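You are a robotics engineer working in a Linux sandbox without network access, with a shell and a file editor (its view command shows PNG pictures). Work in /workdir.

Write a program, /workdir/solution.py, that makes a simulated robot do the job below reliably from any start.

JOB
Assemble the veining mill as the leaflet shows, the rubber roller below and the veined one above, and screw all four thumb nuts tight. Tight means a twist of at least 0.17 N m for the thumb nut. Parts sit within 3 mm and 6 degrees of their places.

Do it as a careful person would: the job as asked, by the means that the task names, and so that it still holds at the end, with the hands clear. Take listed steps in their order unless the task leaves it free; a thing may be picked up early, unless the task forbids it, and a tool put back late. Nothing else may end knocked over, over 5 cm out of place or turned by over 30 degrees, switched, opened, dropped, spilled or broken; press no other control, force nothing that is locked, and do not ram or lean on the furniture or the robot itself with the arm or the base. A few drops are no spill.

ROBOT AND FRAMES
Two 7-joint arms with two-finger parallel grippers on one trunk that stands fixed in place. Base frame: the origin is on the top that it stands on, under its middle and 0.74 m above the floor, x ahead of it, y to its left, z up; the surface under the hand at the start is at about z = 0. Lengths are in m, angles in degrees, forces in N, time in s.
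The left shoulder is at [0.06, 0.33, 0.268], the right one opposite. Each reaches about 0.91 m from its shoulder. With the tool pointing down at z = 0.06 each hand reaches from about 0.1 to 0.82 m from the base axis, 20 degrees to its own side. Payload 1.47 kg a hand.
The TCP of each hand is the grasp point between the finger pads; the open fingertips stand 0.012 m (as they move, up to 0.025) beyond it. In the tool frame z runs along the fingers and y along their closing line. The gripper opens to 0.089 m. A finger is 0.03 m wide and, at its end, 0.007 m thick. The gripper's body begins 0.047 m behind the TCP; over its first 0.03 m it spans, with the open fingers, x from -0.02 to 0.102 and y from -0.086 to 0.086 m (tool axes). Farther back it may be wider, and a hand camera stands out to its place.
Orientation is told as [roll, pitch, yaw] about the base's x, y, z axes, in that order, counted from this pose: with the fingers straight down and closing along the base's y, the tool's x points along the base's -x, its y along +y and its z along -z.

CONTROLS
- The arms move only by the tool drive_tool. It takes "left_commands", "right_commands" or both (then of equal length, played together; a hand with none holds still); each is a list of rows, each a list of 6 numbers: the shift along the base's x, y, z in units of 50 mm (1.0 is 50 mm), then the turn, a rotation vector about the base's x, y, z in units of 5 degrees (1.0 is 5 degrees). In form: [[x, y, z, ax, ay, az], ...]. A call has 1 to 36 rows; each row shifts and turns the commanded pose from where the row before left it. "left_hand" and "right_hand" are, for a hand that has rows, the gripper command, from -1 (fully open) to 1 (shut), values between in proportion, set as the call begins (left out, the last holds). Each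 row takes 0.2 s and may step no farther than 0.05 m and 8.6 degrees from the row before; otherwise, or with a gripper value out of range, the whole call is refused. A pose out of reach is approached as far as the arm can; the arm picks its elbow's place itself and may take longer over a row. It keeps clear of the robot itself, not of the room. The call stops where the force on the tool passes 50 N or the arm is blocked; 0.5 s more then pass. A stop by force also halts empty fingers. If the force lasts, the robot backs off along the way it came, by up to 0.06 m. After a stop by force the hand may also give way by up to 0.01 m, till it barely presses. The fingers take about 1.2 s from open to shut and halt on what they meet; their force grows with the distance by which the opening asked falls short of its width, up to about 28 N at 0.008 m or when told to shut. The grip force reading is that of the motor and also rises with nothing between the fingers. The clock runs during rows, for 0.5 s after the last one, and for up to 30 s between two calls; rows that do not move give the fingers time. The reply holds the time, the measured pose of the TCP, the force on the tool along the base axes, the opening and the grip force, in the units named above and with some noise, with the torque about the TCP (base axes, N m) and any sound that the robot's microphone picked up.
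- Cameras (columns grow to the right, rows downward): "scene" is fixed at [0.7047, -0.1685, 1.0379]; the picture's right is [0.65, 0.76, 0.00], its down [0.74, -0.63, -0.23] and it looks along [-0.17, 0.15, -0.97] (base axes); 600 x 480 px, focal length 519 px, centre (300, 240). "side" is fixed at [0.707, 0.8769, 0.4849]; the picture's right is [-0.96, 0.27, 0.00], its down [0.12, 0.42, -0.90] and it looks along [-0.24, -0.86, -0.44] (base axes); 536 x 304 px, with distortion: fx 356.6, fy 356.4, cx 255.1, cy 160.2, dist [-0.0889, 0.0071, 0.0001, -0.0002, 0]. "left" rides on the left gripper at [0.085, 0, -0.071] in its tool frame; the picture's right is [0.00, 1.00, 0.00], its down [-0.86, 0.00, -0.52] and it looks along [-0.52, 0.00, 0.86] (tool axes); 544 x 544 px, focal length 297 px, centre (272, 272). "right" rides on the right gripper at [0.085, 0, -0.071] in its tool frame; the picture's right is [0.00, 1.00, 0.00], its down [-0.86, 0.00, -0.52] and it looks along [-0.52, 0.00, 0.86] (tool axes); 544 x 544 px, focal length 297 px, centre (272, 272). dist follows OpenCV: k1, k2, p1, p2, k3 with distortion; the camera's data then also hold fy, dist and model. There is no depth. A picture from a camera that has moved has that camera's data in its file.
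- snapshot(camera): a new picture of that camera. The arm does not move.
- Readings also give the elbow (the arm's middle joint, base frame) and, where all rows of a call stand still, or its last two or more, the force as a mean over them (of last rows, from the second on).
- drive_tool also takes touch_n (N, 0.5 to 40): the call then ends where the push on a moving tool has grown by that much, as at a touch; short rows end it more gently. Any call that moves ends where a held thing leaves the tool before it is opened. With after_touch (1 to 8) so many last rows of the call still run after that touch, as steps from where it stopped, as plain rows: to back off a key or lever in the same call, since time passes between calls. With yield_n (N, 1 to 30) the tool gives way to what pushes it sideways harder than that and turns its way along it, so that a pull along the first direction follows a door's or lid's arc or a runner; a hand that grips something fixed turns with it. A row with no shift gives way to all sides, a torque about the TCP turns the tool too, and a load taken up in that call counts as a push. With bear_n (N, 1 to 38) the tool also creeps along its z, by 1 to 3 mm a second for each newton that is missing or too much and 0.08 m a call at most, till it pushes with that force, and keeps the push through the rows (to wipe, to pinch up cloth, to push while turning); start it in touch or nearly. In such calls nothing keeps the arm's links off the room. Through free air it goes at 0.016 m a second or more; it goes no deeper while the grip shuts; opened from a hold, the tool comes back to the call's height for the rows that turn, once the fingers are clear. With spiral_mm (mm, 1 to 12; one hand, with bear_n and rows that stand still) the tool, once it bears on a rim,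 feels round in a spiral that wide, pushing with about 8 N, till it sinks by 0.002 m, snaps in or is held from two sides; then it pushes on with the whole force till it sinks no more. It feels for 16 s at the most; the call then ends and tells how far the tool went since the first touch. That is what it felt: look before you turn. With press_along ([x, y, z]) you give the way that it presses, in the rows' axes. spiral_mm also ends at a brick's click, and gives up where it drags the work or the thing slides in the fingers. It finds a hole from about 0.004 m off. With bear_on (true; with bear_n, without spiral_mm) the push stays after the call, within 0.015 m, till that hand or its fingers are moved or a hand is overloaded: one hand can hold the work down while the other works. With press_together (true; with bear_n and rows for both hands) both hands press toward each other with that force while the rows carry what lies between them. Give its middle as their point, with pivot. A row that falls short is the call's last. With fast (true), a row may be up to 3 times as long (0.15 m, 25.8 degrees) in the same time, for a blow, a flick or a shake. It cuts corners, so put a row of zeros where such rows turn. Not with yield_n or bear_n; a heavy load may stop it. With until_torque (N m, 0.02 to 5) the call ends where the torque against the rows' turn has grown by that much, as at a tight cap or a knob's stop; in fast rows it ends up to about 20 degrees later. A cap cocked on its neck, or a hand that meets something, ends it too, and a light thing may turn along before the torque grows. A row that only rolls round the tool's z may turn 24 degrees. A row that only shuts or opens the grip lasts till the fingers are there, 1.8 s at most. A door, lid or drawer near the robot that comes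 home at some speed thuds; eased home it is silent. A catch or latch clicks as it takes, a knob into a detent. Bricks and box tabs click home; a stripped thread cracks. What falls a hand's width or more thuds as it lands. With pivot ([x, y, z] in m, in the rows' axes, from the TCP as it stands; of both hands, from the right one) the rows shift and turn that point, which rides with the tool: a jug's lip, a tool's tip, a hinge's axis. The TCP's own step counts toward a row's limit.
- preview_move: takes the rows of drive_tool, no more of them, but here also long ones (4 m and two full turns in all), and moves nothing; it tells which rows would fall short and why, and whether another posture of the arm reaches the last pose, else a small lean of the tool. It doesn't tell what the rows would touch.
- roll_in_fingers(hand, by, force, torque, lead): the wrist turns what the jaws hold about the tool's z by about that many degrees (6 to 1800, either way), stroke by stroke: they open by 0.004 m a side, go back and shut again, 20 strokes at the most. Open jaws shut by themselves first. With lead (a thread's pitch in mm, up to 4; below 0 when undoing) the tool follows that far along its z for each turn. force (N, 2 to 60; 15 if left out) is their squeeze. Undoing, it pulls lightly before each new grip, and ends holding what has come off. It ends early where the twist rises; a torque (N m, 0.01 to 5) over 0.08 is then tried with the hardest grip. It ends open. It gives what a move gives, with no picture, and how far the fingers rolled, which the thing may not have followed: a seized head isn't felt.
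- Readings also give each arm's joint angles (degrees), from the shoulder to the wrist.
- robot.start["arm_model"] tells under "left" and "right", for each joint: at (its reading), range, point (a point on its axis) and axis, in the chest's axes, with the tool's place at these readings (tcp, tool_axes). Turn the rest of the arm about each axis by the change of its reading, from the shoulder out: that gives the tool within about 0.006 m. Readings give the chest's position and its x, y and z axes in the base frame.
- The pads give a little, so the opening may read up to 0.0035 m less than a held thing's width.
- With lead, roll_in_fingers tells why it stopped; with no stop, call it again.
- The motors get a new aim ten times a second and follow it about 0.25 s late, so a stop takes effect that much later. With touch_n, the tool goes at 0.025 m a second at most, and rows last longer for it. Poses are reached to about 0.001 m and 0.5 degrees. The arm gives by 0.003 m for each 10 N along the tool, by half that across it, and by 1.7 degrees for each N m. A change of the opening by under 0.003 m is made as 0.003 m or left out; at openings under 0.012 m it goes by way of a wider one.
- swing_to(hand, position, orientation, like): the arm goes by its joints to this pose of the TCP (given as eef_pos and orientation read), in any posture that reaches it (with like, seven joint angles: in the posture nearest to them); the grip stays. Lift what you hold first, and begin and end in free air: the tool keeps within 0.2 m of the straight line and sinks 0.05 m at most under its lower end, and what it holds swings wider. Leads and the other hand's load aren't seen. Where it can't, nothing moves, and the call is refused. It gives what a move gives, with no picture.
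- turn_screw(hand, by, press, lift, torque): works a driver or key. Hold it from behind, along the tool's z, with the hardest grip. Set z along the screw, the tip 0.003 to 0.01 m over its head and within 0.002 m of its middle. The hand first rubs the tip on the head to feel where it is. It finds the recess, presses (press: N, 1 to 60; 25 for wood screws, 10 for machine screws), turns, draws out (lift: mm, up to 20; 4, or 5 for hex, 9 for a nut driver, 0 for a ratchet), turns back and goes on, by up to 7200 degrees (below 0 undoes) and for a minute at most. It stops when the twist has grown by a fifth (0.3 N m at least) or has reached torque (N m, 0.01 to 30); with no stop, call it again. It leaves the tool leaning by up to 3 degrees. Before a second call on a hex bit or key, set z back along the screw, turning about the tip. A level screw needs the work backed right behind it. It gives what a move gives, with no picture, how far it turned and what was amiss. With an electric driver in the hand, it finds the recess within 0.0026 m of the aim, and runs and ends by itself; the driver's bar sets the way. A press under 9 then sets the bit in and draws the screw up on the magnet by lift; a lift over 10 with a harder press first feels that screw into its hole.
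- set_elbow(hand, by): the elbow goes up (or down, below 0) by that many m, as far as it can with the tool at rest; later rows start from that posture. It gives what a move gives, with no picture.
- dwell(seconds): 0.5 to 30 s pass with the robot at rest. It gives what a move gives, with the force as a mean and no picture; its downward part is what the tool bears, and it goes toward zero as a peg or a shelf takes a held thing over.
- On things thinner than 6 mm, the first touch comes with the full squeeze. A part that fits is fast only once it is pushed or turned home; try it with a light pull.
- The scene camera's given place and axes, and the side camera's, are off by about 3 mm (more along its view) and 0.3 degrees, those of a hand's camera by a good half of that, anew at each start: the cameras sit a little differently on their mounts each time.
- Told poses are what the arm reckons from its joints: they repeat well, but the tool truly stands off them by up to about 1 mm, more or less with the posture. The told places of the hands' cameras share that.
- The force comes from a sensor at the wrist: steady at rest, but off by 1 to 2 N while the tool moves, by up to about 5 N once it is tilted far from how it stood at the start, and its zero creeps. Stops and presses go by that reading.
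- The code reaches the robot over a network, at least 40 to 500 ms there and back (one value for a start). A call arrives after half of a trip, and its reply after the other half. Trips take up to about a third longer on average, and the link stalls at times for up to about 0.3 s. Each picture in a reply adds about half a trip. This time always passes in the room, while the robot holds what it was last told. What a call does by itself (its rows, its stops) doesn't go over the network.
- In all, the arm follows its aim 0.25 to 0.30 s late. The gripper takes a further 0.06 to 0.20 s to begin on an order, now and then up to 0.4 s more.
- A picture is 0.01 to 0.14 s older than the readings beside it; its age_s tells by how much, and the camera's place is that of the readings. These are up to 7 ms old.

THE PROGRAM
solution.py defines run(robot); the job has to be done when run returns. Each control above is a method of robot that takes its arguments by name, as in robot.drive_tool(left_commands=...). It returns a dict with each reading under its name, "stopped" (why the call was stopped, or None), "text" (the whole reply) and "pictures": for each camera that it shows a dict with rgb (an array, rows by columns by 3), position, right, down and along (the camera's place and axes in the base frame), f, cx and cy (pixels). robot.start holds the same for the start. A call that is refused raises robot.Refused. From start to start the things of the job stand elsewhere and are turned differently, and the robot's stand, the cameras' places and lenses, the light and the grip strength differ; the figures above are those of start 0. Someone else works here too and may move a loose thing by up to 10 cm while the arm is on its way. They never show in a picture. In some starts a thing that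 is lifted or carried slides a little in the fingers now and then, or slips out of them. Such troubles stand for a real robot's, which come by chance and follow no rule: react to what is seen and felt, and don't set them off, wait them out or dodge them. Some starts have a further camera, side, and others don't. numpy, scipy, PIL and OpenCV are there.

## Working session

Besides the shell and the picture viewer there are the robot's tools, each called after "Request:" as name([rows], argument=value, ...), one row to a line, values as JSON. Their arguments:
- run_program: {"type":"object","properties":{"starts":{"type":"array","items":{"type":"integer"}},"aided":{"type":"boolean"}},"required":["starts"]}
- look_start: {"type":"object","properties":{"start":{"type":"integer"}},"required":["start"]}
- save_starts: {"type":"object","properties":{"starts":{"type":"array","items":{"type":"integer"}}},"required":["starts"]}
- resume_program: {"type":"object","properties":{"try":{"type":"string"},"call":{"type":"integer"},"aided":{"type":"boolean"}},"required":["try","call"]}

Start 0 reads:
clock: 0.0
left_eef_pos: [0.4496, 0.2434, 0.2963]
left_orientation: [-0.1, -0.1, 0.0]
left_ft_force: [0.0, 0.0, 0.0]
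left_wrist_torque: [0.0, 0.0, 0.0]
left_gripper_width: 0.0888
left_grasp_force: 0.1
left_joint angles: [72.6, -26.4, -49.8, 121.0, -20.3, 77.4, -149.4]
left_elbow: [0.0691, 0.4371, 0.546]
right_eef_pos: [0.3655, -0.1413, 0.3628]
right_orientation: [0.1, 0.0, 0.0]
right_ft_force: [0.0, 0.0, 0.0]
right_wrist_torque: [0.0, 0.0, 0.0]
right_gripper_width: 0.0888
right_grasp_force: 0.0
right_joint angles: [58.1, -24.6, -20.2, 116.9, -8.3, 86.2, -139.9]
right_elbow: [0.035, -0.405, 0.5548]
chest position: [0.0001, 0.0001, 0.2681]
chest axes: [[1.0, -0.0002, 0.0], [0.0002, 1.0, 0.0], [0.0, 0.0, 1.0]]
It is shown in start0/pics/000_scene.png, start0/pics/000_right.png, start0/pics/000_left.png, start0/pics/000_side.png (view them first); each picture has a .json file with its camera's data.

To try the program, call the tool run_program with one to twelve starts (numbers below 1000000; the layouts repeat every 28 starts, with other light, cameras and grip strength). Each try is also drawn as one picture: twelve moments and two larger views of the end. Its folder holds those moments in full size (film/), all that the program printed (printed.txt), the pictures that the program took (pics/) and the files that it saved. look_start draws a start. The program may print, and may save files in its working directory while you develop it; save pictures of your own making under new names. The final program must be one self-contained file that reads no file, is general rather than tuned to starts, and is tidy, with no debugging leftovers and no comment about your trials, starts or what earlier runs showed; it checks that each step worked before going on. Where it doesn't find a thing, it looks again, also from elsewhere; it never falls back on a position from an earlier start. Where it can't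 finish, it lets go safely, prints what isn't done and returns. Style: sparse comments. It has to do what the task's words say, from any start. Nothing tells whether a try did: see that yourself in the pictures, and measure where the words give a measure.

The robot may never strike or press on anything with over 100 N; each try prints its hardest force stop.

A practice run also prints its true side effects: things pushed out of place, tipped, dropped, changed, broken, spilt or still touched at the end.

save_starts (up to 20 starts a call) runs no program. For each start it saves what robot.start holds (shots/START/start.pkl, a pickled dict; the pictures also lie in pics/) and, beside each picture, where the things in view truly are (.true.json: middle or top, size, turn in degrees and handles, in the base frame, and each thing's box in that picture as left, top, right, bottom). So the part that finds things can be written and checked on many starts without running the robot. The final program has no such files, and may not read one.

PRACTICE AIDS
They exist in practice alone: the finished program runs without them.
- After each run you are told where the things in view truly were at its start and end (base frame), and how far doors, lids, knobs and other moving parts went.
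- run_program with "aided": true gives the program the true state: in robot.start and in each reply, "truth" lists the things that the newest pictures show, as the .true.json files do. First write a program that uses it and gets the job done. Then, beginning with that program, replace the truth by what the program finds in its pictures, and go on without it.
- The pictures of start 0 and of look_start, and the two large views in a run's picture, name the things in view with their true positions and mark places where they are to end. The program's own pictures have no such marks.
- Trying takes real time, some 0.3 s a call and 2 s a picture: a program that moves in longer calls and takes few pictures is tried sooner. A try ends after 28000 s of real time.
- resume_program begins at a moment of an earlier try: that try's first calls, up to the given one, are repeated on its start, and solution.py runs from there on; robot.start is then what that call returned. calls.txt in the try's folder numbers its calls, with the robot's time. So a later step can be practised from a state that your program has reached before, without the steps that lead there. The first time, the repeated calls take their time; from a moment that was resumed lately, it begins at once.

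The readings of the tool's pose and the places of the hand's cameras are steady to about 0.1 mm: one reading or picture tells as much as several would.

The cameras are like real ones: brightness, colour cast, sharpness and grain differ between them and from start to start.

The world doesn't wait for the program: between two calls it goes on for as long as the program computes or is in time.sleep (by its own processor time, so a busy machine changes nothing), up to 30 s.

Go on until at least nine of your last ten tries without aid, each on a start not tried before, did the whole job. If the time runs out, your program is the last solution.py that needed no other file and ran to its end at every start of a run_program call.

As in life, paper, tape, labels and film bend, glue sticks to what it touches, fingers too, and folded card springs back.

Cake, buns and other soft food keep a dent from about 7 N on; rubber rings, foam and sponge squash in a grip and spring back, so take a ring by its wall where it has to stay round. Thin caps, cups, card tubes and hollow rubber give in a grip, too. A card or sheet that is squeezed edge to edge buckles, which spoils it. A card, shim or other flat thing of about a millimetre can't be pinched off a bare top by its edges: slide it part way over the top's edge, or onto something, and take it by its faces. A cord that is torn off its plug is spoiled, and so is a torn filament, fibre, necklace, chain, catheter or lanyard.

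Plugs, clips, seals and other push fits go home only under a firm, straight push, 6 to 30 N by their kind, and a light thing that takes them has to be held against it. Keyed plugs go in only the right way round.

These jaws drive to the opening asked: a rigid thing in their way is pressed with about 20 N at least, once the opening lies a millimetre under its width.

```bash
cd /workdir; ls -laR . | head -50; cat start0/pics/*.json; nproc; free -g; python3 -V; pip list 2>/dev/null
```

```text
.:
total 16
drwxr-xr-x  4 agent agent 4096 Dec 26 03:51 .
drwxr-xr-x 22 root  root  4096 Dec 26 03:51 ..
drwxr-xr-x  2 agent agent 4096 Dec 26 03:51 pics
drwxr-xr-x  3 agent agent 4096 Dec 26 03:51 start0

./pics:
total 8
drwxr-xr-x 2 agent agent 4096 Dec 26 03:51 .
drwxr-xr-x 4 agent agent 4096 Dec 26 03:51 ..

./start0:
total 12
drwxr-xr-x 3 agent agent 4096 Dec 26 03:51 .
drwxr-xr-x 4 agent agent 4096 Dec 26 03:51 ..
drwxr-xr-x 2 agent agent 4096 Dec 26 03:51 pics

./start0/pics:
total 1556
drwxr-xr-x 2 agent agent   4096 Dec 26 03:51 .
drwxr-xr-x 3 agent agent   4096 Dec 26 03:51 ..
-rw-r--r-- 1 agent agent    197 Jan  1  1970 000_left.json
-rw-r--r-- 1 agent agent 455578 Jan  1  1970 000_left.png
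-rw-r--r-- 1 agent agent    196 Jan  1  1970 000_right.json
-rw-r--r-- 1 agent agent 391796 Jan  1  1970 000_right.png
-rw-r--r-- 1 agent agent    196 Jan  1  1970 000_scene.json
-rw-r--r-- 1 agent agent 449405 Jan  1  1970 000_scene.png
-rw-r--r-- 1 agent agent    275 Jan  1  1970 000_side.json
-rw-r--r-- 1 agent agent 265365 Jan  1  1970 000_side.png
{"position": [0.3643, 0.2431, 0.3658], "right": [-0.0011, 1.0, -0.0016], "down": [0.8542, 0.0018, 0.5201], "along": [0.5201, -0.0008, -0.8541], "f": 297.0, "cx": 272.0, "cy": 272.0, "age_s": 0.037}{"position": [0.2796, -0.1412, 0.4335], "right": [-0.0001, 1.0, 0.0011], "down": [0.8549, -0.0005, 0.5188], "along": [0.5188, 0.001, -0.8549], "f": 297.0, "cx": 272.0, "cy": 272.0, "age_s": 0.034}{"position": [0.7047, -0.1685, 1.0379], "right": [0.6452, 0.764, 0.0], "down": [0.7444, -0.6286, -0.2251], "along": [-0.172, 0.1452, -0.9743], "f": 518.7, "cx": 300.0, "cy": 240.0, "age_s": 0.054}{"position": [0.707, 0.8769, 0.4849], "right": [-0.963, 0.2695, 0.0], "down": [0.1189, 0.4249, -0.8974], "along": [-0.2419, -0.8642, -0.4413], "f": 356.6, "cx": 255.1, "cy": 160.2, "fy": 356.4, "dist": [-0.0889, 0.0071, 0.0001, -0.0002, 0], "model": "radial", "age_s": 0.053}2
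               total        used        free      shared  buff/cache   available
Mem:               3           0           3           0           0           3
Swap:              0           0           0
Python 3.13.15
```

View /workdir/start0/pics/000_scene.png

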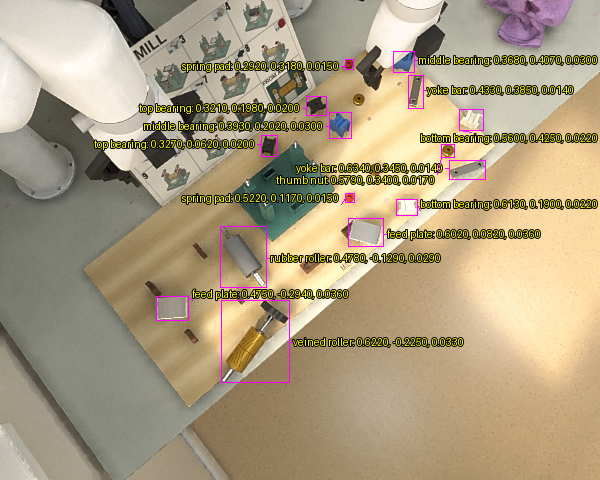

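View /workdir/start0/pics/000_right.png

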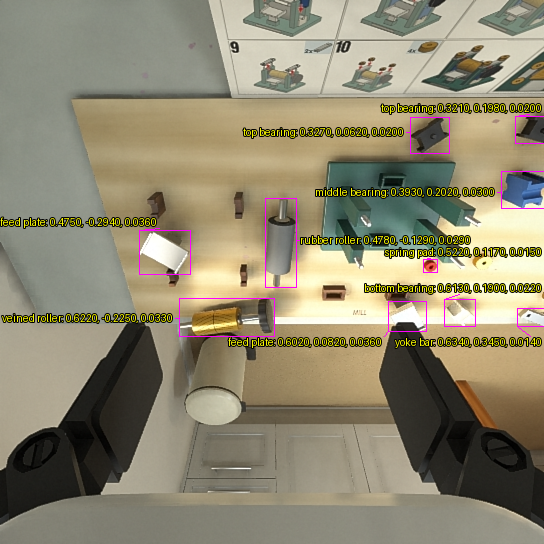

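View /workdir/start0/pics/000_left.png

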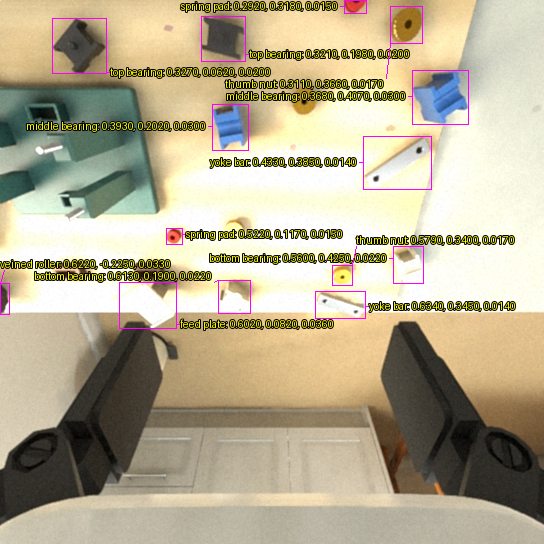

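View /workdir/start0/pics/000_side.png

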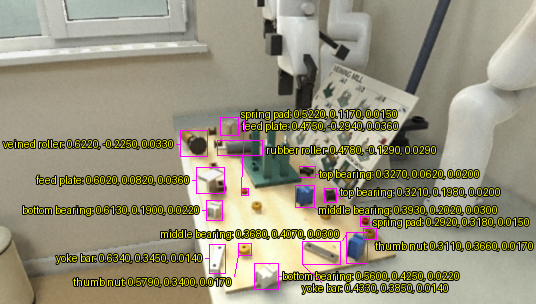

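Request:
save_starts(starts=[0,1,2,3,4,5,6,7,8,9,10,11,12,13])

```text
shots/0: start.pkl, pics/000_scene.true.json, pics/000_right.true.json, pics/000_left.true.json, pics/000_side.true.json
shots/1: start.pkl, pics/000_scene.true.json, pics/000_right.true.json, pics/000_left.true.json, pics/000_side.true.json
shots/2: start.pkl, pics/000_scene.true.json, pics/000_right.true.json, pics/000_left.true.json, pics/000_side.true.json
shots/3: start.pkl, pics/000_scene.true.json, pics/000_right.true.json, pics/000_left.true.json, pics/000_side.true.json
shots/4: start.pkl, pics/000_scene.true.json, pics/000_right.true.json, pics/000_left.true.json, pics/000_side.true.json
shots/5: start.pkl, pics/000_scene.true.json, pics/000_right.true.json, pics/000_left.true.json, pics/000_side.true.json
shots/6: start.pkl, pics/000_scene.true.json, pics/000_right.true.json, pics/000_left.true.json, pics/000_side.true.json
shots/7: start.pkl, pics/000_scene.true.json, pics/000_right.true.json, pics/000_left.true.json, pics/000_side.true.json
shots/8: start.pkl, pics/000_scene.true.json, pics/000_right.true.json, pics/000_left.true.json, pics/000_side.true.json
shots/9: start.pkl, pics/000_scene.true.json, pics/000_right.true.json, pics/000_left.true.json, pics/000_side.true.json
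shots/10: start.pkl, pics/000_scene.true.json, pics/000_right.true.json, pics/000_left.true.json, pics/000_side.true.json
shots/11: start.pkl, pics/000_scene.true.json, pics/000_right.true.json, pics/000_left.true.json, pics/000_side.true.json
shots/12: start.pkl, pics/000_scene.true.json, pics/000_right.true.json, pics/000_left.true.json, pics/000_side.true.json
shots/13: start.pkl, pics/000_scene.true.json, pics/000_right.true.json, pics/000_left.true.json, pics/000_side.true.json
```

```bash
cd /workdir; ls -R shots | head -40; python3 -c "
import numpy, scipy, cv2, PIL
print(numpy.__version__, scipy.__version__, cv2.__version__, PIL.__version__)
import importlib
for m in ['matplotlib','torch','sklearn','skimage','numba','mujoco']:
    try:
        importlib.import_module(m); print(m,'yes')
    except Exception as e: print(m,'no')
"; which gcc g++ cc
```

```text
shots:
0
1
10
11
12
13
2
3
4
5
6
7
8
9

shots/0:
pics
start.pkl

shots/0/pics:
000_left.json
000_left.png
000_left.true.json
000_right.json
000_right.png
000_right.true.json
000_scene.json
000_scene.png
000_scene.true.json
000_side.json
000_side.png
000_side.true.json

shots/1:
pics
start.pkl

shots/1/pics:
000_left.json
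2.3.5 1.16.1 4.12.0 12.3.0
matplotlib no
torch no
sklearn no
skimage no
numba no
mujoco yeswhich: no gcc in (/usr/local/sbin:/usr/local/bin:/usr/sbin:/usr/bin:/sbin:/bin)
which: no g++ in (/usr/local/sbin:/usr/local/bin:/usr/sbin:/usr/bin:/sbin:/bin)
which: no cc in (/usr/local/sbin:/usr/local/bin:/usr/sbin:/usr/bin:/sbin:/bin)
```

```bash
cd /workdir; cat shots/0/pics/000_scene.true.json; echo; python3 -c "
import pickle
s=pickle.load(open('shots/0/start.pkl','rb'))
for k,v in s.items():
    if k=='pictures':
        for c,p in v.items(): print(c,{a:(b.shape if a=='rgb' else b) for a,b in p.items()})
    else: print(k,v)
"
```

```text
{"time_s": 0.0, "things": [{"name": "feed plate", "centre": [0.475, -0.294, 0.036], "size": [0.058, 0.04, 0.053], "yaw": 54.0, "tilt": 0, "foot_top_z": [0.009, 0.062], "box": [156, 296, 188, 320]}, {"name": "bottom bearing", "centre": [0.613, 0.19, 0.022], "size": [0.024, 0.036, 0.026], "yaw": -36.0, "tilt": 0, "foot_top_z": [0.009, 0.035], "box": [396, 199, 417, 215]}, {"name": "middle bearing", "centre": [0.368, 0.407, 0.03], "size": [0.024, 0.036, 0.042], "yaw": 125.0, "tilt": 0, "foot_top_z": [0.009, 0.051], "box": [393, 51, 414, 72]}, {"name": "top bearing", "centre": [0.327, 0.062, 0.02], "size": [0.024, 0.036, 0.022], "yaw": 36.0, "tilt": 0, "foot_top_z": [0.009, 0.031], "box": [261, 135, 277, 156]}, {"name": "spring pad", "centre": [0.522, 0.117, 0.015], "size": [0.017, 0.017, 0.011], "yaw": -145.0, "tilt": 0, "foot_top_z": [0.009, 0.02], "box": [345, 193, 354, 202]}, {"name": "yoke bar", "centre": [0.634, 0.345, 0.014], "size": [0.018, 0.072, 0.009], "yaw": -22.0, "tilt": 0, "foot_top_z": [0.009, 0.018], "box": [449, 160, 485, 179]}, {"name": "feed plate", "centre": [0.602, 0.082, 0.036], "size": [0.058, 0.04, 0.053], "yaw": 34.0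, "tilt": 0, "foot_top_z": [0.009, 0.062], "box": [348, 218, 383, 246]}, {"name": "bottom bearing", "centre": [0.56, 0.425, 0.022], "size": [0.024, 0.036, 0.026], "yaw": 114.0, "tilt": 0, "foot_top_z": [0.009, 0.035], "box": [459, 109, 483, 130]}, {"name": "middle bearing", "centre": [0.393, 0.202, 0.03], "size": [0.024, 0.036, 0.042], "yaw": 99.0, "tilt": 0, "foot_top_z": [0.009, 0.051], "box": [329, 112, 351, 138]}, {"name": "top bearing", "centre": [0.321, 0.198, 0.02], "size": [0.024, 0.036, 0.022], "yaw": -13.0, "tilt": 0, "foot_top_z": [0.009, 0.031], "box": [306, 96, 326, 115]}, {"name": "spring pad", "centre": [0.292, 0.318, 0.015], "size": [0.017, 0.017, 0.011], "yaw": 29.0, "tilt": 0, "foot_top_z": [0.009, 0.02], "box": [345, 59, 353, 69]}, {"name": "yoke bar", "centre": [0.433, 0.385, 0.014], "size": [0.018, 0.072, 0.009], "yaw": 36.0, "tilt": 0, "foot_top_z": [0.009, 0.018], "box": [408, 75, 423, 108]}, {"name": "rubber roller", "centre": [0.478, -0.129, 0.029], "size": [0.144, 0.04, 0.04], "yaw": -4.0, "tilt": 0, "foot_top_z": [0.009, 0.049], "box": [220, 226, 266, 287]}, {"name": "veined roller", "centre": [0.622, -0.225, 0.033], "size": [0.167, 0.06, 0.06], "yaw": 103.0, "tilt": 5, "foot_top_z": [-0.004, 0.07], "box": [221, 300, 289, 382]}, {"name": "thumb nut", "centre": [0.579, 0.34, 0.017], "size": [0.024, 0.024, 0.015], "yaw": 158.0, "tilt": 0, "foot_top_z": [0.009, 0.024], "box": [441, 144, 454, 157]}, {"name": "thumb nut", "centre": [0.311, 0.366, 0.017], "size": [0.024, 0.024, 0.015], "yaw": -17.0, "tilt": 0, "foot_top_z": [0.009, 0.024]}]}
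stopped None
text clock: 0.0
left_eef_pos: [0.4496, 0.2434, 0.2963]
left_orientation: [-0.1, -0.1, 0.0]
left_ft_force: [0.0, 0.0, 0.0]
left_wrist_torque: [0.0, 0.0, 0.0]
left_gripper_width: 0.0888
left_grasp_force: 0.1
left_joint angles: [72.6, -26.4, -49.8, 121.0, -20.3, 77.4, -149.4]
left_elbow: [0.0691, 0.4371, 0.546]
right_eef_pos: [0.3655, -0.1413, 0.3628]
right_orientation: [0.1, 0.0, 0.0]
right_ft_force: [0.0, 0.0, 0.0]
right_wrist_torque: [0.0, 0.0, 0.0]
right_gripper_width: 0.0888
right_grasp_force: 0.0
right_joint angles: [58.1, -24.6, -20.2, 116.9, -8.3, 86.2, -139.9]
right_elbow: [0.035, -0.405, 0.5548]
chest position: [0.0001, 0.0001, 0.2681]
chest axes: [[1.0, -0.0002, 0.0], [0.0002, 1.0, 0.0], [0.0, 0.0, 1.0]]
clock 0.0
left_eef_pos [0.4496, 0.2434, 0.2963]
left_orientation [-0.1, -0.1, 0.0]
left_ft_force [0.0, 0.0, 0.0]
left_wrist_torque [0.0, 0.0, 0.0]
left_gripper_width 0.0888
left_grasp_force 0.1
left_joint angles [72.6, -26.4, -49.8, 121.0, -20.3, 77.4, -149.4]
left_elbow [0.0691, 0.4371, 0.546]
right_eef_pos [0.3655, -0.1413, 0.3628]
right_orientation [0.1, 0.0, 0.0]
right_ft_force [0.0, 0.0, 0.0]
right_wrist_torque [0.0, 0.0, 0.0]
right_gripper_width 0.0888
right_grasp_force 0.0
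right_joint angles [58.1, -24.6, -20.2, 116.9, -8.3, 86.2, -139.9]
right_elbow [0.035, -0.405, 0.5548]
chest position [0.0001, 0.0001, 0.2681]
chest axes [[1.0, -0.0002, 0.0], [0.0002, 1.0, 0.0], [0.0, 0.0, 1.0]]
scene {'position': array([ 0.7047, -0.1685,  1.0379]), 'right': array([0.6452, 0.764 , 0.    ]), 'down': array([ 0.7444, -0.6286, -0.2251]), 'along': array([-0.172 ,  0.1452, -0.9743]), 'f': 518.7, 'cx': 300.0, 'cy': 240.0, 'age_s': 0.054, 'rgb': (480, 600, 3)}
right {'position': array([ 0.2796, -0.1412,  0.4335]), 'right': array([-1.0e-04,  1.0e+00,  1.1e-03]), 'down': array([ 8.549e-01, -5.000e-04,  5.188e-01]), 'along': array([ 0.5188,  0.001 , -0.8549]), 'f': 297.0, 'cx': 272.0, 'cy': 272.0, 'age_s': 0.034, 'rgb': (544, 544, 3)}
left {'position': array([0.3643, 0.2431, 0.3658]), 'right': array([-0.0011,  1.    , -0.0016]), 'down': array([0.8542, 0.0018, 0.5201]), 'along': array([ 5.201e-01, -8.000e-04, -8.541e-01]), 'f': 297.0, 'cx': 272.0, 'cy': 272.0, 'age_s': 0.037, 'rgb': (544, 544, 3)}
side {'position': array([0.707 , 0.8769, 0.4849]), 'right': array([-0.963 ,  0.2695,  0.    ]), 'down': array([ 0.1189,  0.4249, -0.8974]), 'along': array([-0.2419, -0.8642, -0.4413]), 'f': 356.6, 'cx': 255.1, 'cy': 160.2, 'fy': 356.4, 'dist': array([-0.0889,  0.0071,  0.0001, -0.0002,  0.    ]), 'model': 'radial', 'age_s': 0.053, 'rgb': (304, 536, 3)}
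arm_model {'left': {'at': [72.62, -26.37, -49.78, 121.02, -20.32, 77.39, -149.43], 'range': [[-175.0, 175.0], [-116.0, 118.0], [-175.0, 175.0], [-3.0, 181.0], [-175.0, 175.0], [-95.0, 178.0], [-175.0, 175.0]], 'point': [[0.06, 0.33, 0.0], [0.06, 0.33, 0.0], [0.0211, 0.4542, 0.2626], [0.0684, 0.4372, 0.2776], [0.3837, 0.2825, 0.2746], [0.3837, 0.2825, 0.2746], [0.4493, 0.2437, 0.1778]], 'axis': [[0.0, 0.0, -1.0], [0.9543, 0.2988, 0.0], [0.1327, -0.4238, -0.896], [0.4119, 0.8458, -0.3391], [-0.841, 0.4961, 0.2159], [0.5081, 0.8613, -0.0001], [-0.0021, 0.0013, 1.0]], 'slides': [False, False, False, False, False, False, False], 'tcp': [0.4497, 0.2435, 0.028], 'tool_axes': [[-1.0, -0.0006, -0.0021], [-0.0006, 1.0, -0.0013], [0.0021, -0.0013, -1.0]]}, 'right': {'at': [58.06, -24.58, -20.24, 116.95, -8.25, 86.22, -139.92], 'range': [[-175.0, 175.0], [-116.0, 118.0], [-175.0, 175.0], [-3.0, 181.0], [-175.0, 175.0], [-95.0, 178.0], [-175.0, 175.0]], 'point': [[0.06, -0.33, 0.0], [0.06, -0.33, 0.0], [-0.0045, -0.4334, 0.2665], [0.0346, -0.405, 0.287], [0.3072, -0.1904, 0.3415], [0.3072, -0.1904, 0.3415], [0.3654, -0.1414, 0.2447]], 'axis': [[0.0, 0.0, 1.0], [-0.8486, 0.529, 0.0], [-0.2201, -0.353, 0.9094], [-0.6298, 0.7633, 0.1439], [0.7638, 0.6423, -0.0642], [-0.6436, 0.7654, 0.0007], [0.0009, 0.0017, -1.0]], 'slides': [False, False, False, False, False, False, False], 'tcp': [0.3656, -0.1411, 0.0949], 'tool_axes': [[-1.0, 0.0004, -0.0009], [0.0004, 1.0, 0.0017], [0.0009, 0.0017, -1.0]]}}
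```

```bash
cd /workdir; mkdir -p v; python3 -c "
import cv2, numpy as np
for j in range(3):
    ims=[cv2.imread(f'shots/{i}/pics/000_scene.png') for i in range(j*4,j*4+4)]
    ims=[cv2.resize(im,(800,640),interpolation=cv2.INTER_CUBIC) for im in ims]
    cv2.imwrite(f'v/m{j}.png',np.vstack([np.hstack(ims[:2]),np.hstack(ims[2:])]))
"
```

```text
(no output)
```

View /workdir/v/m0.png

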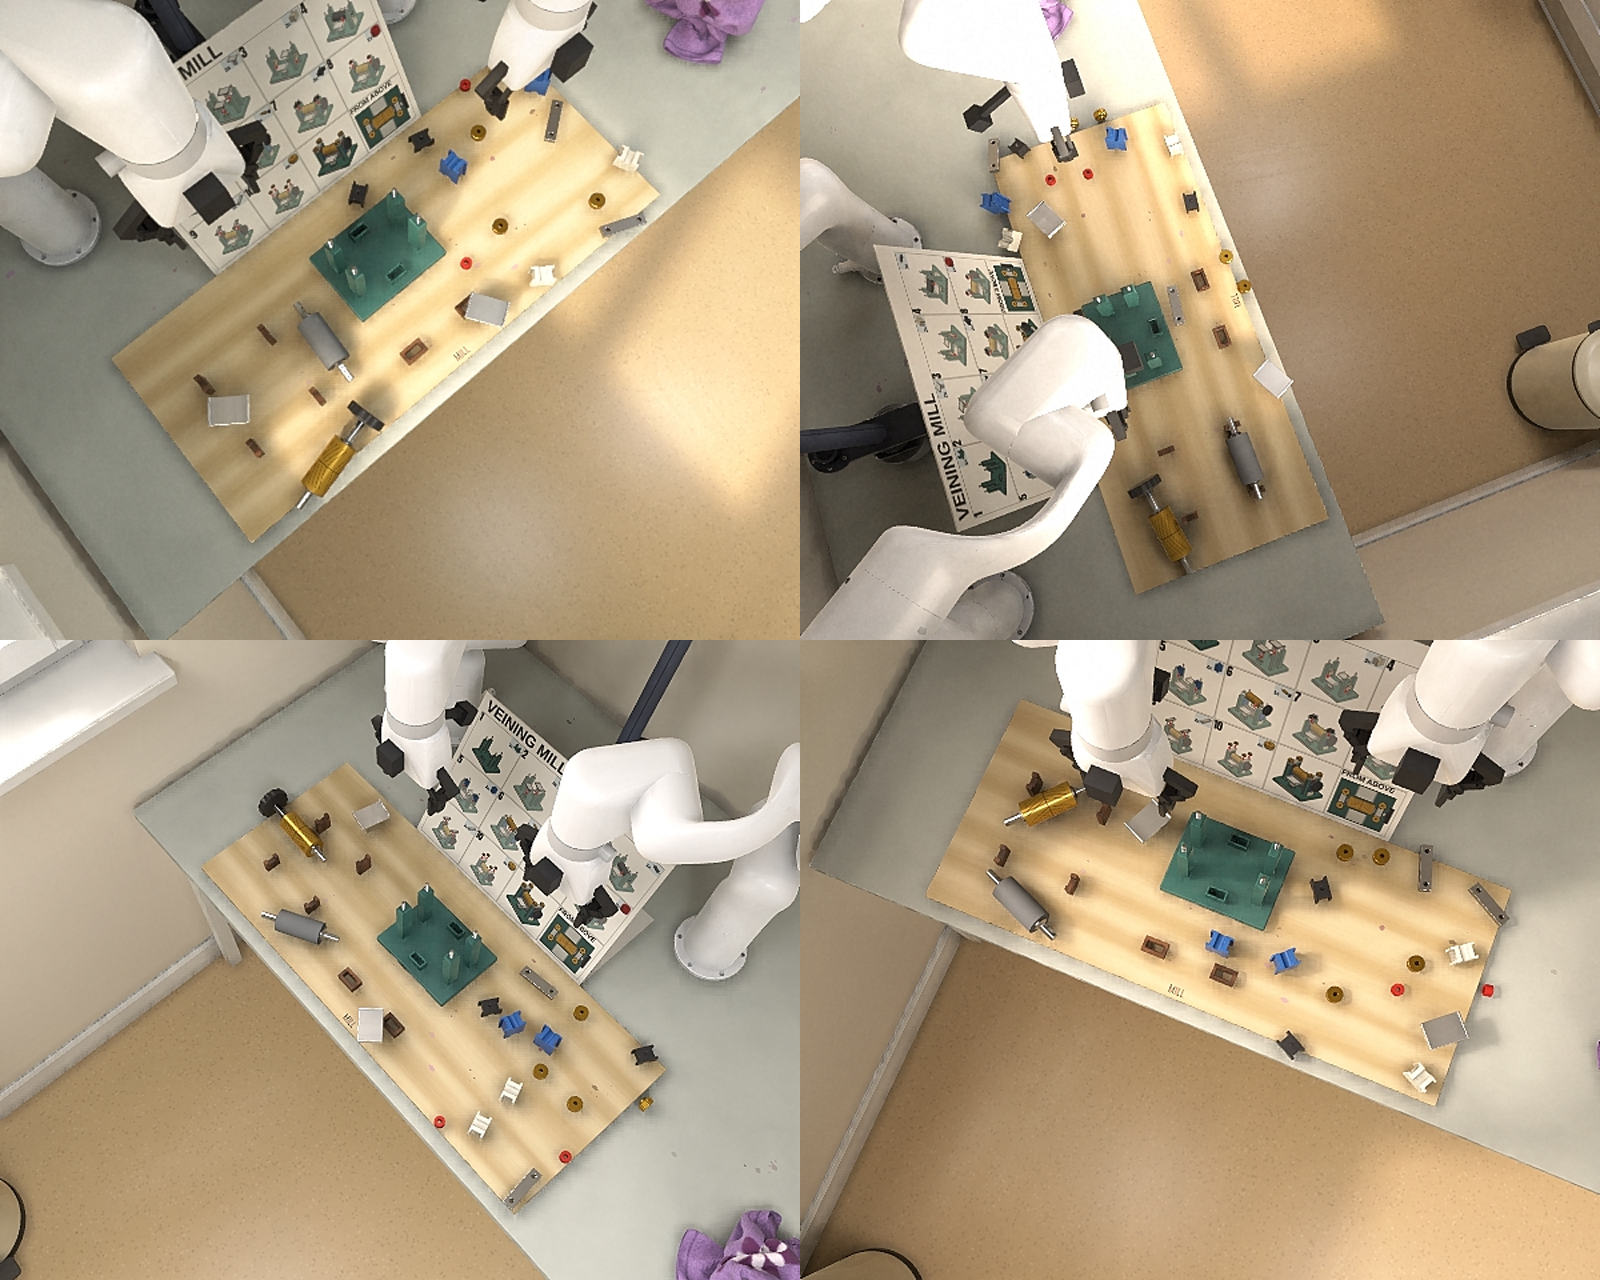

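View /workdir/v/m1.png

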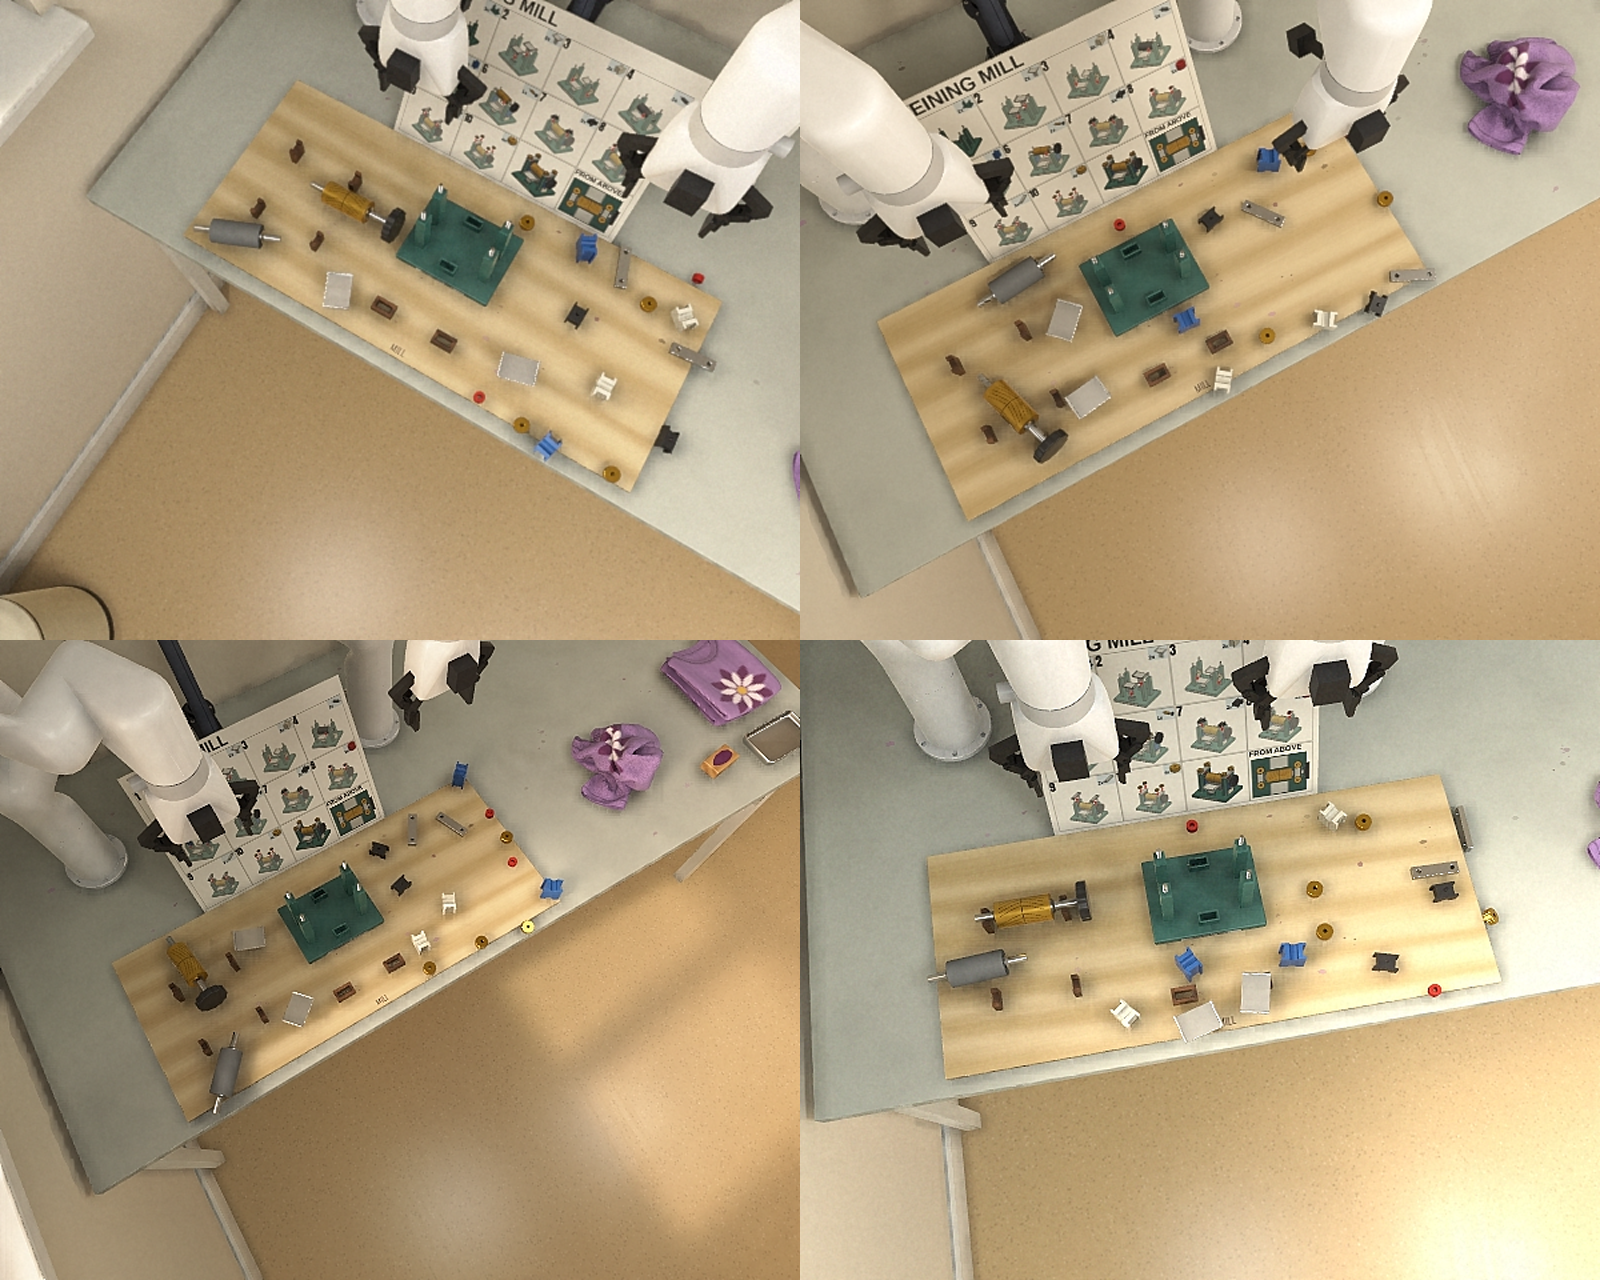

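Request:
save_starts(starts=[14,15,16,17,18,19,20,21,22,23,24,25,26,27])

```text
shots/14: start.pkl, pics/000_scene.true.json, pics/000_right.true.json, pics/000_left.true.json, pics/000_side.true.json
shots/15: start.pkl, pics/000_scene.true.json, pics/000_right.true.json, pics/000_left.true.json, pics/000_side.true.json
shots/16: start.pkl, pics/000_scene.true.json, pics/000_right.true.json, pics/000_left.true.json, pics/000_side.true.json
shots/17: start.pkl, pics/000_scene.true.json, pics/000_right.true.json, pics/000_left.true.json, pics/000_side.true.json
shots/18: start.pkl, pics/000_scene.true.json, pics/000_right.true.json, pics/000_left.true.json, pics/000_side.true.json
shots/19: start.pkl, pics/000_scene.true.json, pics/000_right.true.json, pics/000_left.true.json, pics/000_side.true.json
shots/20: start.pkl, pics/000_scene.true.json, pics/000_right.true.json, pics/000_left.true.json, pics/000_side.true.json
shots/21: start.pkl, pics/000_scene.true.json, pics/000_right.true.json, pics/000_left.true.json, pics/000_side.true.json
shots/22: start.pkl, pics/000_scene.true.json, pics/000_right.true.json, pics/000_left.true.json, pics/000_side.true.json
shots/23: start.pkl, pics/000_scene.true.json, pics/000_right.true.json, pics/000_left.true.json, pics/000_side.true.json
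shots/24: start.pkl, pics/000_scene.true.json, pics/000_right.true.json, pics/000_left.true.json, pics/000_side.true.json
shots/25: start.pkl, pics/000_scene.true.json, pics/000_right.true.json, pics/000_left.true.json, pics/000_side.true.json
shots/26: start.pkl, pics/000_scene.true.json, pics/000_right.true.json, pics/000_left.true.json, pics/000_side.true.json
shots/27: start.pkl, pics/000_scene.true.json, pics/000_right.true.json, pics/000_left.true.json, pics/000_side.true.json
```

```bash
cd /workdir; cat > tools_truth.py <<'E'
import json,glob,numpy as np
def truth(i):
    out=[]
    for f in sorted(glob.glob(f'/workdir/shots/{i}/pics/*.true.json')):
        for t in json.load(open(f))['things']:
            if not any(o['name']==t['name'] and np.allclose(o['centre'],t['centre'],atol=2e-3) for o in out): out.append(t)
    return sorted(out,key=lambda t:t['name'])
E
python3 -c "
from tools_truth import *
import pickle
keys=set();names={}
for i in range(28):
    T=truth(i)
    s=pickle.load(open(f'shots/{i}/start.pkl','rb'))
    print('==',i,len(T),list(s['pictures']),s['left_eef_pos'],s['left_orientation'],s['right_eef_pos'],s['right_orientation'],s['pictures']['left']['f'],s['pictures']['left']['rgb'].shape,s['chest position'])
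    for t in T:
        keys|=set(t); names.setdefault(t['name'],[]).append(t)
        if (t['tilt']>0 or t['foot_top_z'][0]<0.006) and t['name']!='veined roller': print('   ',t['name'],t['centre'],t['yaw'],t['tilt'],t['foot_top_z'])
print(keys)
for n,l in names.items():
    c=np.array([t['centre'] for t in l]); print(n,len(l),c.min(0),c.max(0),l[0]['size'])
"
```

```text
== 0 16 ['scene', 'right', 'left', 'side'] [0.4496, 0.2434, 0.2963] [-0.1, -0.1, 0.0] [0.3655, -0.1413, 0.3628] [0.1, 0.0, 0.0] 297.0 (544, 544, 3) [0.0001, 0.0001, 0.2681]
== 1 16 ['scene', 'right', 'left', 'side'] [0.4372, 0.3106, 0.2689] [0.1, -0.2, -0.4] [0.3855, -0.0703, 0.2833] [0.0, 0.0, 0.0] 297.0 (544, 544, 3) [0.0, -0.0, 0.268]
    bottom bearing [0.278, 0.266, 0.02] 136.0 23 [0.0, 0.04]
    middle bearing [0.275, 0.339, 0.026] 67.0 20 [0.0, 0.052]
    thumb nut [0.455, 0.444, 0.012] 176.0 90 [-0.004, 0.029]
    thumb nut [0.645, 0.038, 0.009] 35.0 19 [-0.003, 0.022]
    top bearing [0.346, 0.434, 0.017] -150.0 20 [0.0, 0.033]
    yoke bar [0.298, 0.437, 0.012] -12.0 12 [0.0, 0.024]
== 2 16 ['scene', 'right', 'left', 'side'] [0.3526, 0.1707, 0.3407] [-0.1, -0.1, 0.1] [0.3797, -0.0948, 0.3386] [-0.1, 0.1, 0.0] 297.0 (544, 544, 3) [0.0001, -0.0, 0.2681]
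    thumb nut [0.356, 0.444, 0.012] -179.0 90 [-0.004, 0.029]
== 3 16 ['scene', 'right', 'left', 'side'] [0.3471, 0.1805, 0.3466] [0.2, -0.3, -0.2] [0.4497, -0.1059, 0.2773] [0.1, 0.0, 0.0] 297.0 (544, 544, 3) [-0.0001, 0.0, 0.268]
    rubber roller [0.594, -0.243, 0.029] 67.0 3 [0.008, 0.05]
    spring pad [0.445, 0.445, 0.008] 12.0 90 [-0.003, 0.02]
== 4 16 ['scene', 'right', 'left', 'side'] [0.393, 0.244, 0.3604] [0.0, 0.0, 0.1] [0.3812, -0.0907, 0.3072] [0.1, -0.1, -0.1] 297.0 (544, 544, 3) [0.0002, -0.0001, 0.268]
    middle bearing [0.639, 0.289, 0.026] -103.0 20 [0.0, 0.052]
    rubber roller [0.592, -0.304, 0.029] -67.0 27 [0.002, 0.056]
    spring pad [0.269, 0.379, 0.008] 165.0 90 [0.0, 0.017]
    top bearing [0.536, 0.444, 0.015] -88.0 25 [0.0, 0.03]
== 5 16 ['scene', 'right', 'left', 'side'] [0.4608, 0.2817, 0.312] [0.0, -0.1, 0.0] [0.36, -0.153, 0.351] [0.0, 0.1, 0.0] 297.0 (544, 544, 3) [0.0, -0.0001, 0.2682]
    spring pad [0.364, 0.439, 0.01] 11.0 42 [0.0, 0.019]
    top bearing [0.641, 0.324, 0.019] 47.0 23 [0.0, 0.037]
== 6 16 ['scene', 'right', 'left', 'side'] [0.3609, 0.2902, 0.3662] [0.0, 0.0, 0.0] [0.3778, -0.1018, 0.3474] [0.1, 0.0, -0.1] 297.0 (544, 544, 3) [0.0, 0.0, 0.2681]
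== 7 16 ['scene', 'right', 'left', 'side'] [0.3636, 0.1446, 0.372] [0.0, 0.0, 0.0] [0.3737, -0.117, 0.3223] [-0.1, 0.0, 0.0] 297.0 (544, 544, 3) [0.0, -0.0001, 0.2679]
    yoke bar [0.386, 0.441, 0.009] 37.0 90 [0.0, 0.018]
== 8 16 ['scene', 'right', 'left', 'side'] [0.4234, 0.1864, 0.2986] [0.0, -0.1, 0.0] [0.3791, -0.0972, 0.3442] [0.0, 0.1, -0.1] 297.0 (544, 544, 3) [0.0001, 0.0, 0.2681]
    rubber roller [0.595, -0.2, 0.029] 103.0 3 [0.008, 0.05]
== 9 16 ['scene', 'right', 'left', 'side'] [0.3861, 0.2554, 0.3475] [0.0, 0.0, 0.0] [0.3706, -0.1252, 0.3684] [0.1, 0.0, 0.0] 297.0 (544, 544, 3) [0.0, 0.0001, 0.268]
== 10 16 ['scene', 'right', 'left', 'side'] [0.3826, 0.733, 0.2728] [0.0, -0.1, 0.0] [0.3713, -0.1242, 0.3293] [0.0, 0.0, -0.1] 297.0 (544, 544, 3) [-0.0001, 0.0, 0.268]
    thumb nut [0.196, 0.448, 0.008] -3.0 0 [0.0, 0.015]
    top bearing [0.274, 0.362, 0.017] 26.0 20 [0.0, 0.033]
== 11 16 ['scene', 'right', 'left', 'side'] [0.3557, 0.1638, 0.3669] [0.0, 0.0, 0.0] [0.38, -0.096, 0.3259] [0.0, 0.1, -0.1] 297.0 (544, 544, 3) [0.0001, -0.0, 0.268]
    rubber roller [0.566, -0.267, 0.029] -169.0 23 [0.003, 0.055]
    yoke bar [0.506, 0.437, 0.011] 100.0 27 [0.0, 0.021]
    yoke bar [0.284, 0.408, 0.013] 44.0 17 [0.0, 0.026]
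== 12 16 ['scene', 'right', 'left', 'side'] [0.3902, 0.3348, 0.2854] [0.1, 0.0, 0.0] [0.3881, -0.0534, 0.3582] [0.0, 0.0, 0.1] 297.0 (544, 544, 3) [-0.0, 0.0001, 0.268]
    thumb nut [0.404, 0.439, 0.011] -73.0 43 [-0.004, 0.026]
    top bearing [0.284, 0.281, 0.017] -106.0 20 [0.0, 0.033]
== 13 16 ['scene', 'right', 'left', 'side'] [0.3946, 0.2414, 0.2705] [0.0, 0.0, -0.1] [0.3756, -0.1113, 0.3517] [0.0, 0.1, -0.1] 297.0 (544, 544, 3) [-0.0, 0.0001, 0.2682]
== 14 16 ['scene', 'right', 'left', 'side'] [0.3717, 0.2759, 0.3516] [-0.1, 0.0, 0.0] [0.4497, -0.1087, 0.2773] [0.0, 0.0, 0.0] 297.0 (544, 544, 3) [0.0, -0.0002, 0.2681]
    rubber roller [0.609, -0.161, 0.029] -60.0 118 [0.002, 0.056]
    top bearing [0.559, 0.432, 0.017] 21.0 20 [0.0, 0.033]
== 15 16 ['scene', 'right', 'left', 'side'] [0.4402, 0.2478, 0.3297] [0.0, 0.0, 0.0] [0.3744, -0.1146, 0.3571] [0.0, 0.0, 0.0] 297.0 (544, 544, 3) [-0.0002, 0.0001, 0.2679]
    middle bearing [0.277, 0.355, 0.026] -131.0 20 [0.0, 0.052]
    top bearing [0.404, 0.435, 0.017] -22.0 20 [0.0, 0.033]
    yoke bar [0.514, 0.438, 0.01] 78.0 23 [0.0, 0.021]
== 16 16 ['scene', 'right', 'left', 'side'] [0.3304, 0.2096, 0.3645] [0.0, 0.0, -0.1] [0.5036, -0.0782, 0.3518] [0.0, 0.0, 0.0] 297.0 (544, 544, 3) [-0.0001, 0.0001, 0.2681]
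    bottom bearing [0.642, 0.082, 0.02] 113.0 22 [0.0, 0.04]
    middle bearing [0.493, 0.433, 0.026] 1.0 20 [0.0, 0.052]
    middle bearing [0.275, 0.334, 0.027] -134.0 22 [0.0, 0.055]
    rubber roller [0.608, -0.366, 0.029] 23.0 153 [0.002, 0.056]
== 17 16 ['scene', 'right', 'left', 'side'] [0.4097, 0.2151, 0.2911] [0.1, 0.0, 0.0] [0.3795, -0.0946, 0.3724] [0.1, -0.1, 0.0] 297.0 (544, 544, 3) [0.0001, -0.0, 0.2681]
    thumb nut [0.643, 0.347, 0.012] 59.0 49 [-0.006, 0.029]
    top bearing [0.632, 0.078, 0.017] 90.0 20 [0.0, 0.033]
== 18 16 ['scene', 'right', 'left', 'side'] [0.3584, 0.2926, 0.36] [0.0, 0.0, 0.0] [0.4611, -0.0406, 0.3499] [0.0, 0.0, 0.0] 297.0 (544, 544, 3) [0.0003, 0.0, 0.268]
    thumb nut [0.649, 0.337, 0.013] -90.0 90 [-0.004, 0.029]
== 19 16 ['scene', 'right', 'left', 'side'] [0.4455, 0.1263, 0.2643] [0.0, 0.0, 0.0] [0.3365, -0.2012, 0.3643] [0.1, 0.0, 0.0] 297.0 (544, 544, 3) [-0.0, 0.0001, 0.268]
    bottom bearing [0.603, 0.389, 0.019] 169.0 21 [0.0, 0.039]
== 20 16 ['scene', 'right', 'left', 'side'] [0.3859, 0.2549, 0.3403] [0.0, 0.1, 0.0] [0.362, -0.1482, 0.316] [0.1, 0.1, -0.1] 297.0 (544, 544, 3) [-0.0001, 0.0001, 0.268]
    middle bearing [0.569, 0.438, 0.026] -164.0 20 [0.0, 0.052]
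    yoke bar [0.385, 0.433, 0.013] 164.0 13 [0.0, 0.026]
== 21 16 ['scene', 'right', 'left', 'side'] [0.3927, 0.3137, 0.319] [-0.1, 0.0, 0.0] [0.5245, -0.0339, 0.2683] [-0.1, 0.0, 0.2] 297.0 (544, 544, 3) [-0.0, 0.0001, 0.2678]
    bottom bearing [0.642, -0.022, 0.02] -139.0 24 [0.0, 0.04]
    top bearing [0.658, 0.374, 0.012] -143.0 90 [0.0, 0.024]
== 22 16 ['scene', 'right', 'left', 'side'] [0.3785, 0.2659, 0.3535] [-0.1, 0.0, 0.0] [0.4808, -0.0953, 0.2853] [0.0, 0.0, 0.0] 297.0 (544, 544, 3) [-0.0003, -0.0001, 0.268]
    bottom bearing [0.482, 0.445, 0.017] 73.0 28 [0.0, 0.034]
    top bearing [0.277, 0.304, 0.017] 109.0 20 [0.0, 0.033]
    yoke bar [0.612, 0.442, 0.009] -79.0 90 [0.0, 0.018]
== 23 16 ['scene', 'right', 'left', 'side'] [0.3743, 0.1145, 0.3219] [-0.2, 0.2, 0.0] [0.4013, -0.2297, 0.3189] [0.0, 0.0, 0.0] 297.0 (544, 544, 3) [0.0, -0.0001, 0.268]
    bottom bearing [0.47, 0.39, 0.019] 0.0 23 [0.0, 0.038]
    thumb nut [0.277, 0.291, 0.011] -176.0 45 [-0.003, 0.025]
== 24 16 ['scene', 'right', 'left', 'side'] [0.4133, 0.2081, 0.3024] [-0.1, -0.1, 0.1] [0.3838, -0.0773, 0.3548] [0.1, -0.1, 0.1] 297.0 (544, 544, 3) [0.0001, -0.0, 0.268]
    middle bearing [0.643, 0.353, 0.026] 54.0 20 [0.0, 0.052]
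    spring pad [0.65, 0.127, 0.008] 12.0 90 [0.0, 0.017]
    yoke bar [0.283, 0.408, 0.013] 131.0 15 [0.0, 0.026]
== 25 16 ['scene', 'right', 'left', 'side'] [0.354, 0.1675, 0.3354] [0.0, 0.0, 0.0] [0.4408, -0.1398, 0.2893] [0.0, 0.0, 0.0] 297.0 (544, 544, 3) [0.0002, -0.0, 0.2679]
== 26 16 ['scene', 'right', 'left', 'side'] [0.3649, 0.1419, 0.3173] [0.0, 0.0, 0.0] [0.3744, -0.113, 0.3339] [-0.1, 0.0, 0.2] 297.0 (544, 544, 3) [0.0001, -0.0, 0.268]
    thumb nut [0.645, 0.319, 0.009] -174.0 20 [-0.002, 0.021]
== 27 16 ['scene', 'right', 'left', 'side'] [0.4065, 0.2213, 0.2966] [0.0, 0.0, 0.0] [0.3646, -0.1429, 0.367] [0.0, 0.0, 0.0] 297.0 (544, 544, 3) [-0.0001, -0.0, 0.2679]
    bottom bearing [0.543, 0.451, 0.012] -110.0 90 [0.0, 0.024]
    rubber roller [0.562, -0.369, 0.029] -13.0 99 [0.006, 0.052]
{'name', 'yaw', 'tilt', 'box', 'size', 'foot_top_z', 'centre'}
bottom bearing 56 [ 0.278 -0.123  0.012] [0.642 0.451 0.022] [0.024, 0.036, 0.026]
feed plate 56 [ 0.334 -0.343  0.036] [0.634 0.392 0.036] [0.058, 0.04, 0.053]
middle bearing 56 [ 0.275 -0.144  0.026] [0.643 0.438 0.03 ] [0.024, 0.036, 0.042]
rubber roller 28 [ 0.337 -0.369  0.029] [ 0.613 -0.129  0.033] [0.144, 0.04, 0.04]
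spring pad 56 [ 0.269 -0.122  0.008] [0.65  0.445 0.015] [0.017, 0.017, 0.011]
thumb nut 56 [0.196 0.038 0.008] [0.649 0.448 0.017] [0.024, 0.024, 0.015]
top bearing 56 [ 0.274 -0.138  0.012] [0.658 0.444 0.02 ] [0.024, 0.036, 0.022]
veined roller 28 [ 0.338 -0.324  0.029] [ 0.622 -0.166  0.043] [0.167, 0.06, 0.06]
yoke bar 56 [0.283 0.048 0.009] [0.634 0.442 0.014] [0.018, 0.072, 0.009]
```

```bash
cd /workdir; cat > base.py <<'E'
import numpy as np, cv2, pickle
from scipy.spatial.transform import Rotation as Rot
R0=np.diag([-1.,1.,-1.])
def ori2R(o): return Rot.from_euler('xyz',o,degrees=True).as_matrix()@R0
def R2ori(R): return Rot.from_matrix(R@R0.T).as_euler('xyz',degrees=True)
class Bot:
    def __init__(s,robot):
        s.r=robot; s.last=robot.start; s.n=0
    def pose(s,h): return np.array(s.last[h+'_eef_pos']),ori2R(s.last[h+'_orientation'])
    def rows(s,h,p,R,step=0.045,ang=8):
        p0,Ra=s.pose(h); d=np.array(p)-p0; rv=np.degrees(Rot.from_matrix(R@Ra.T).as_rotvec())
        n=max(1,int(np.ceil(max(np.linalg.norm(d)/step,np.linalg.norm(rv)/ang))))
        return [list(d/n/0.05)+list(rv/n/5)]*n
    def move(s,h,p,ori,grip=None,**kw):
        R=ori2R(ori) if len(np.shape(ori))==1 else ori
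        rows=s.rows(h,p,R)
        for i in range(0,len(rows),36):
            a={h+'_commands':rows[i:i+36]}
            if grip is not None: a[h+'_hand']=grip
            s.last=s.r.drive_tool(**a,**kw)
        print(h,np.round(p,4),s.last[h+'_eef_pos'],s.last[h+'_orientation'],s.last['stopped'],s.last[h+'_joint angles'])
        return s.last
    def snap(s,c):
        r=s.r.snapshot(camera=c); return r['pictures'][c]
E
cat > exp.py <<'E'
def run(robot):
    b=Bot(robot)
    print(robot.start.get('truth'))
    r=b.move('right',[0.40,-0.3,0.35],[0,0,0])
    print(r['text'], r.keys(), r['pictures'].keys())
    b.move('left',[0.45,0.2,0.30],[0,0,0])
    for o in ([0,0,-90],[0,0,-180],[0,0,180],[0,0,90]):
        p=robot.preview_move(left_commands=[[0,0,0,0,0,o[2]/5]])
        print(o,p['text'])
    b.move('left',[0.45,0.2,0.30],[0,0,-90])
    b.move('left',[0.36,0.05,0.28],[0,0,-179])
    b.snap('left')
    for y in (0.13,0.03,-0.07):
        b.move('left',[0.30,y,0.26],[0,-20,-179]); b.snap('left')
        b.move('left',[0.33,y,0.16],[0,-20,-179]); b.snap('left')
E
cat base.py exp.py > solution.py
```

```text
(no output)
```

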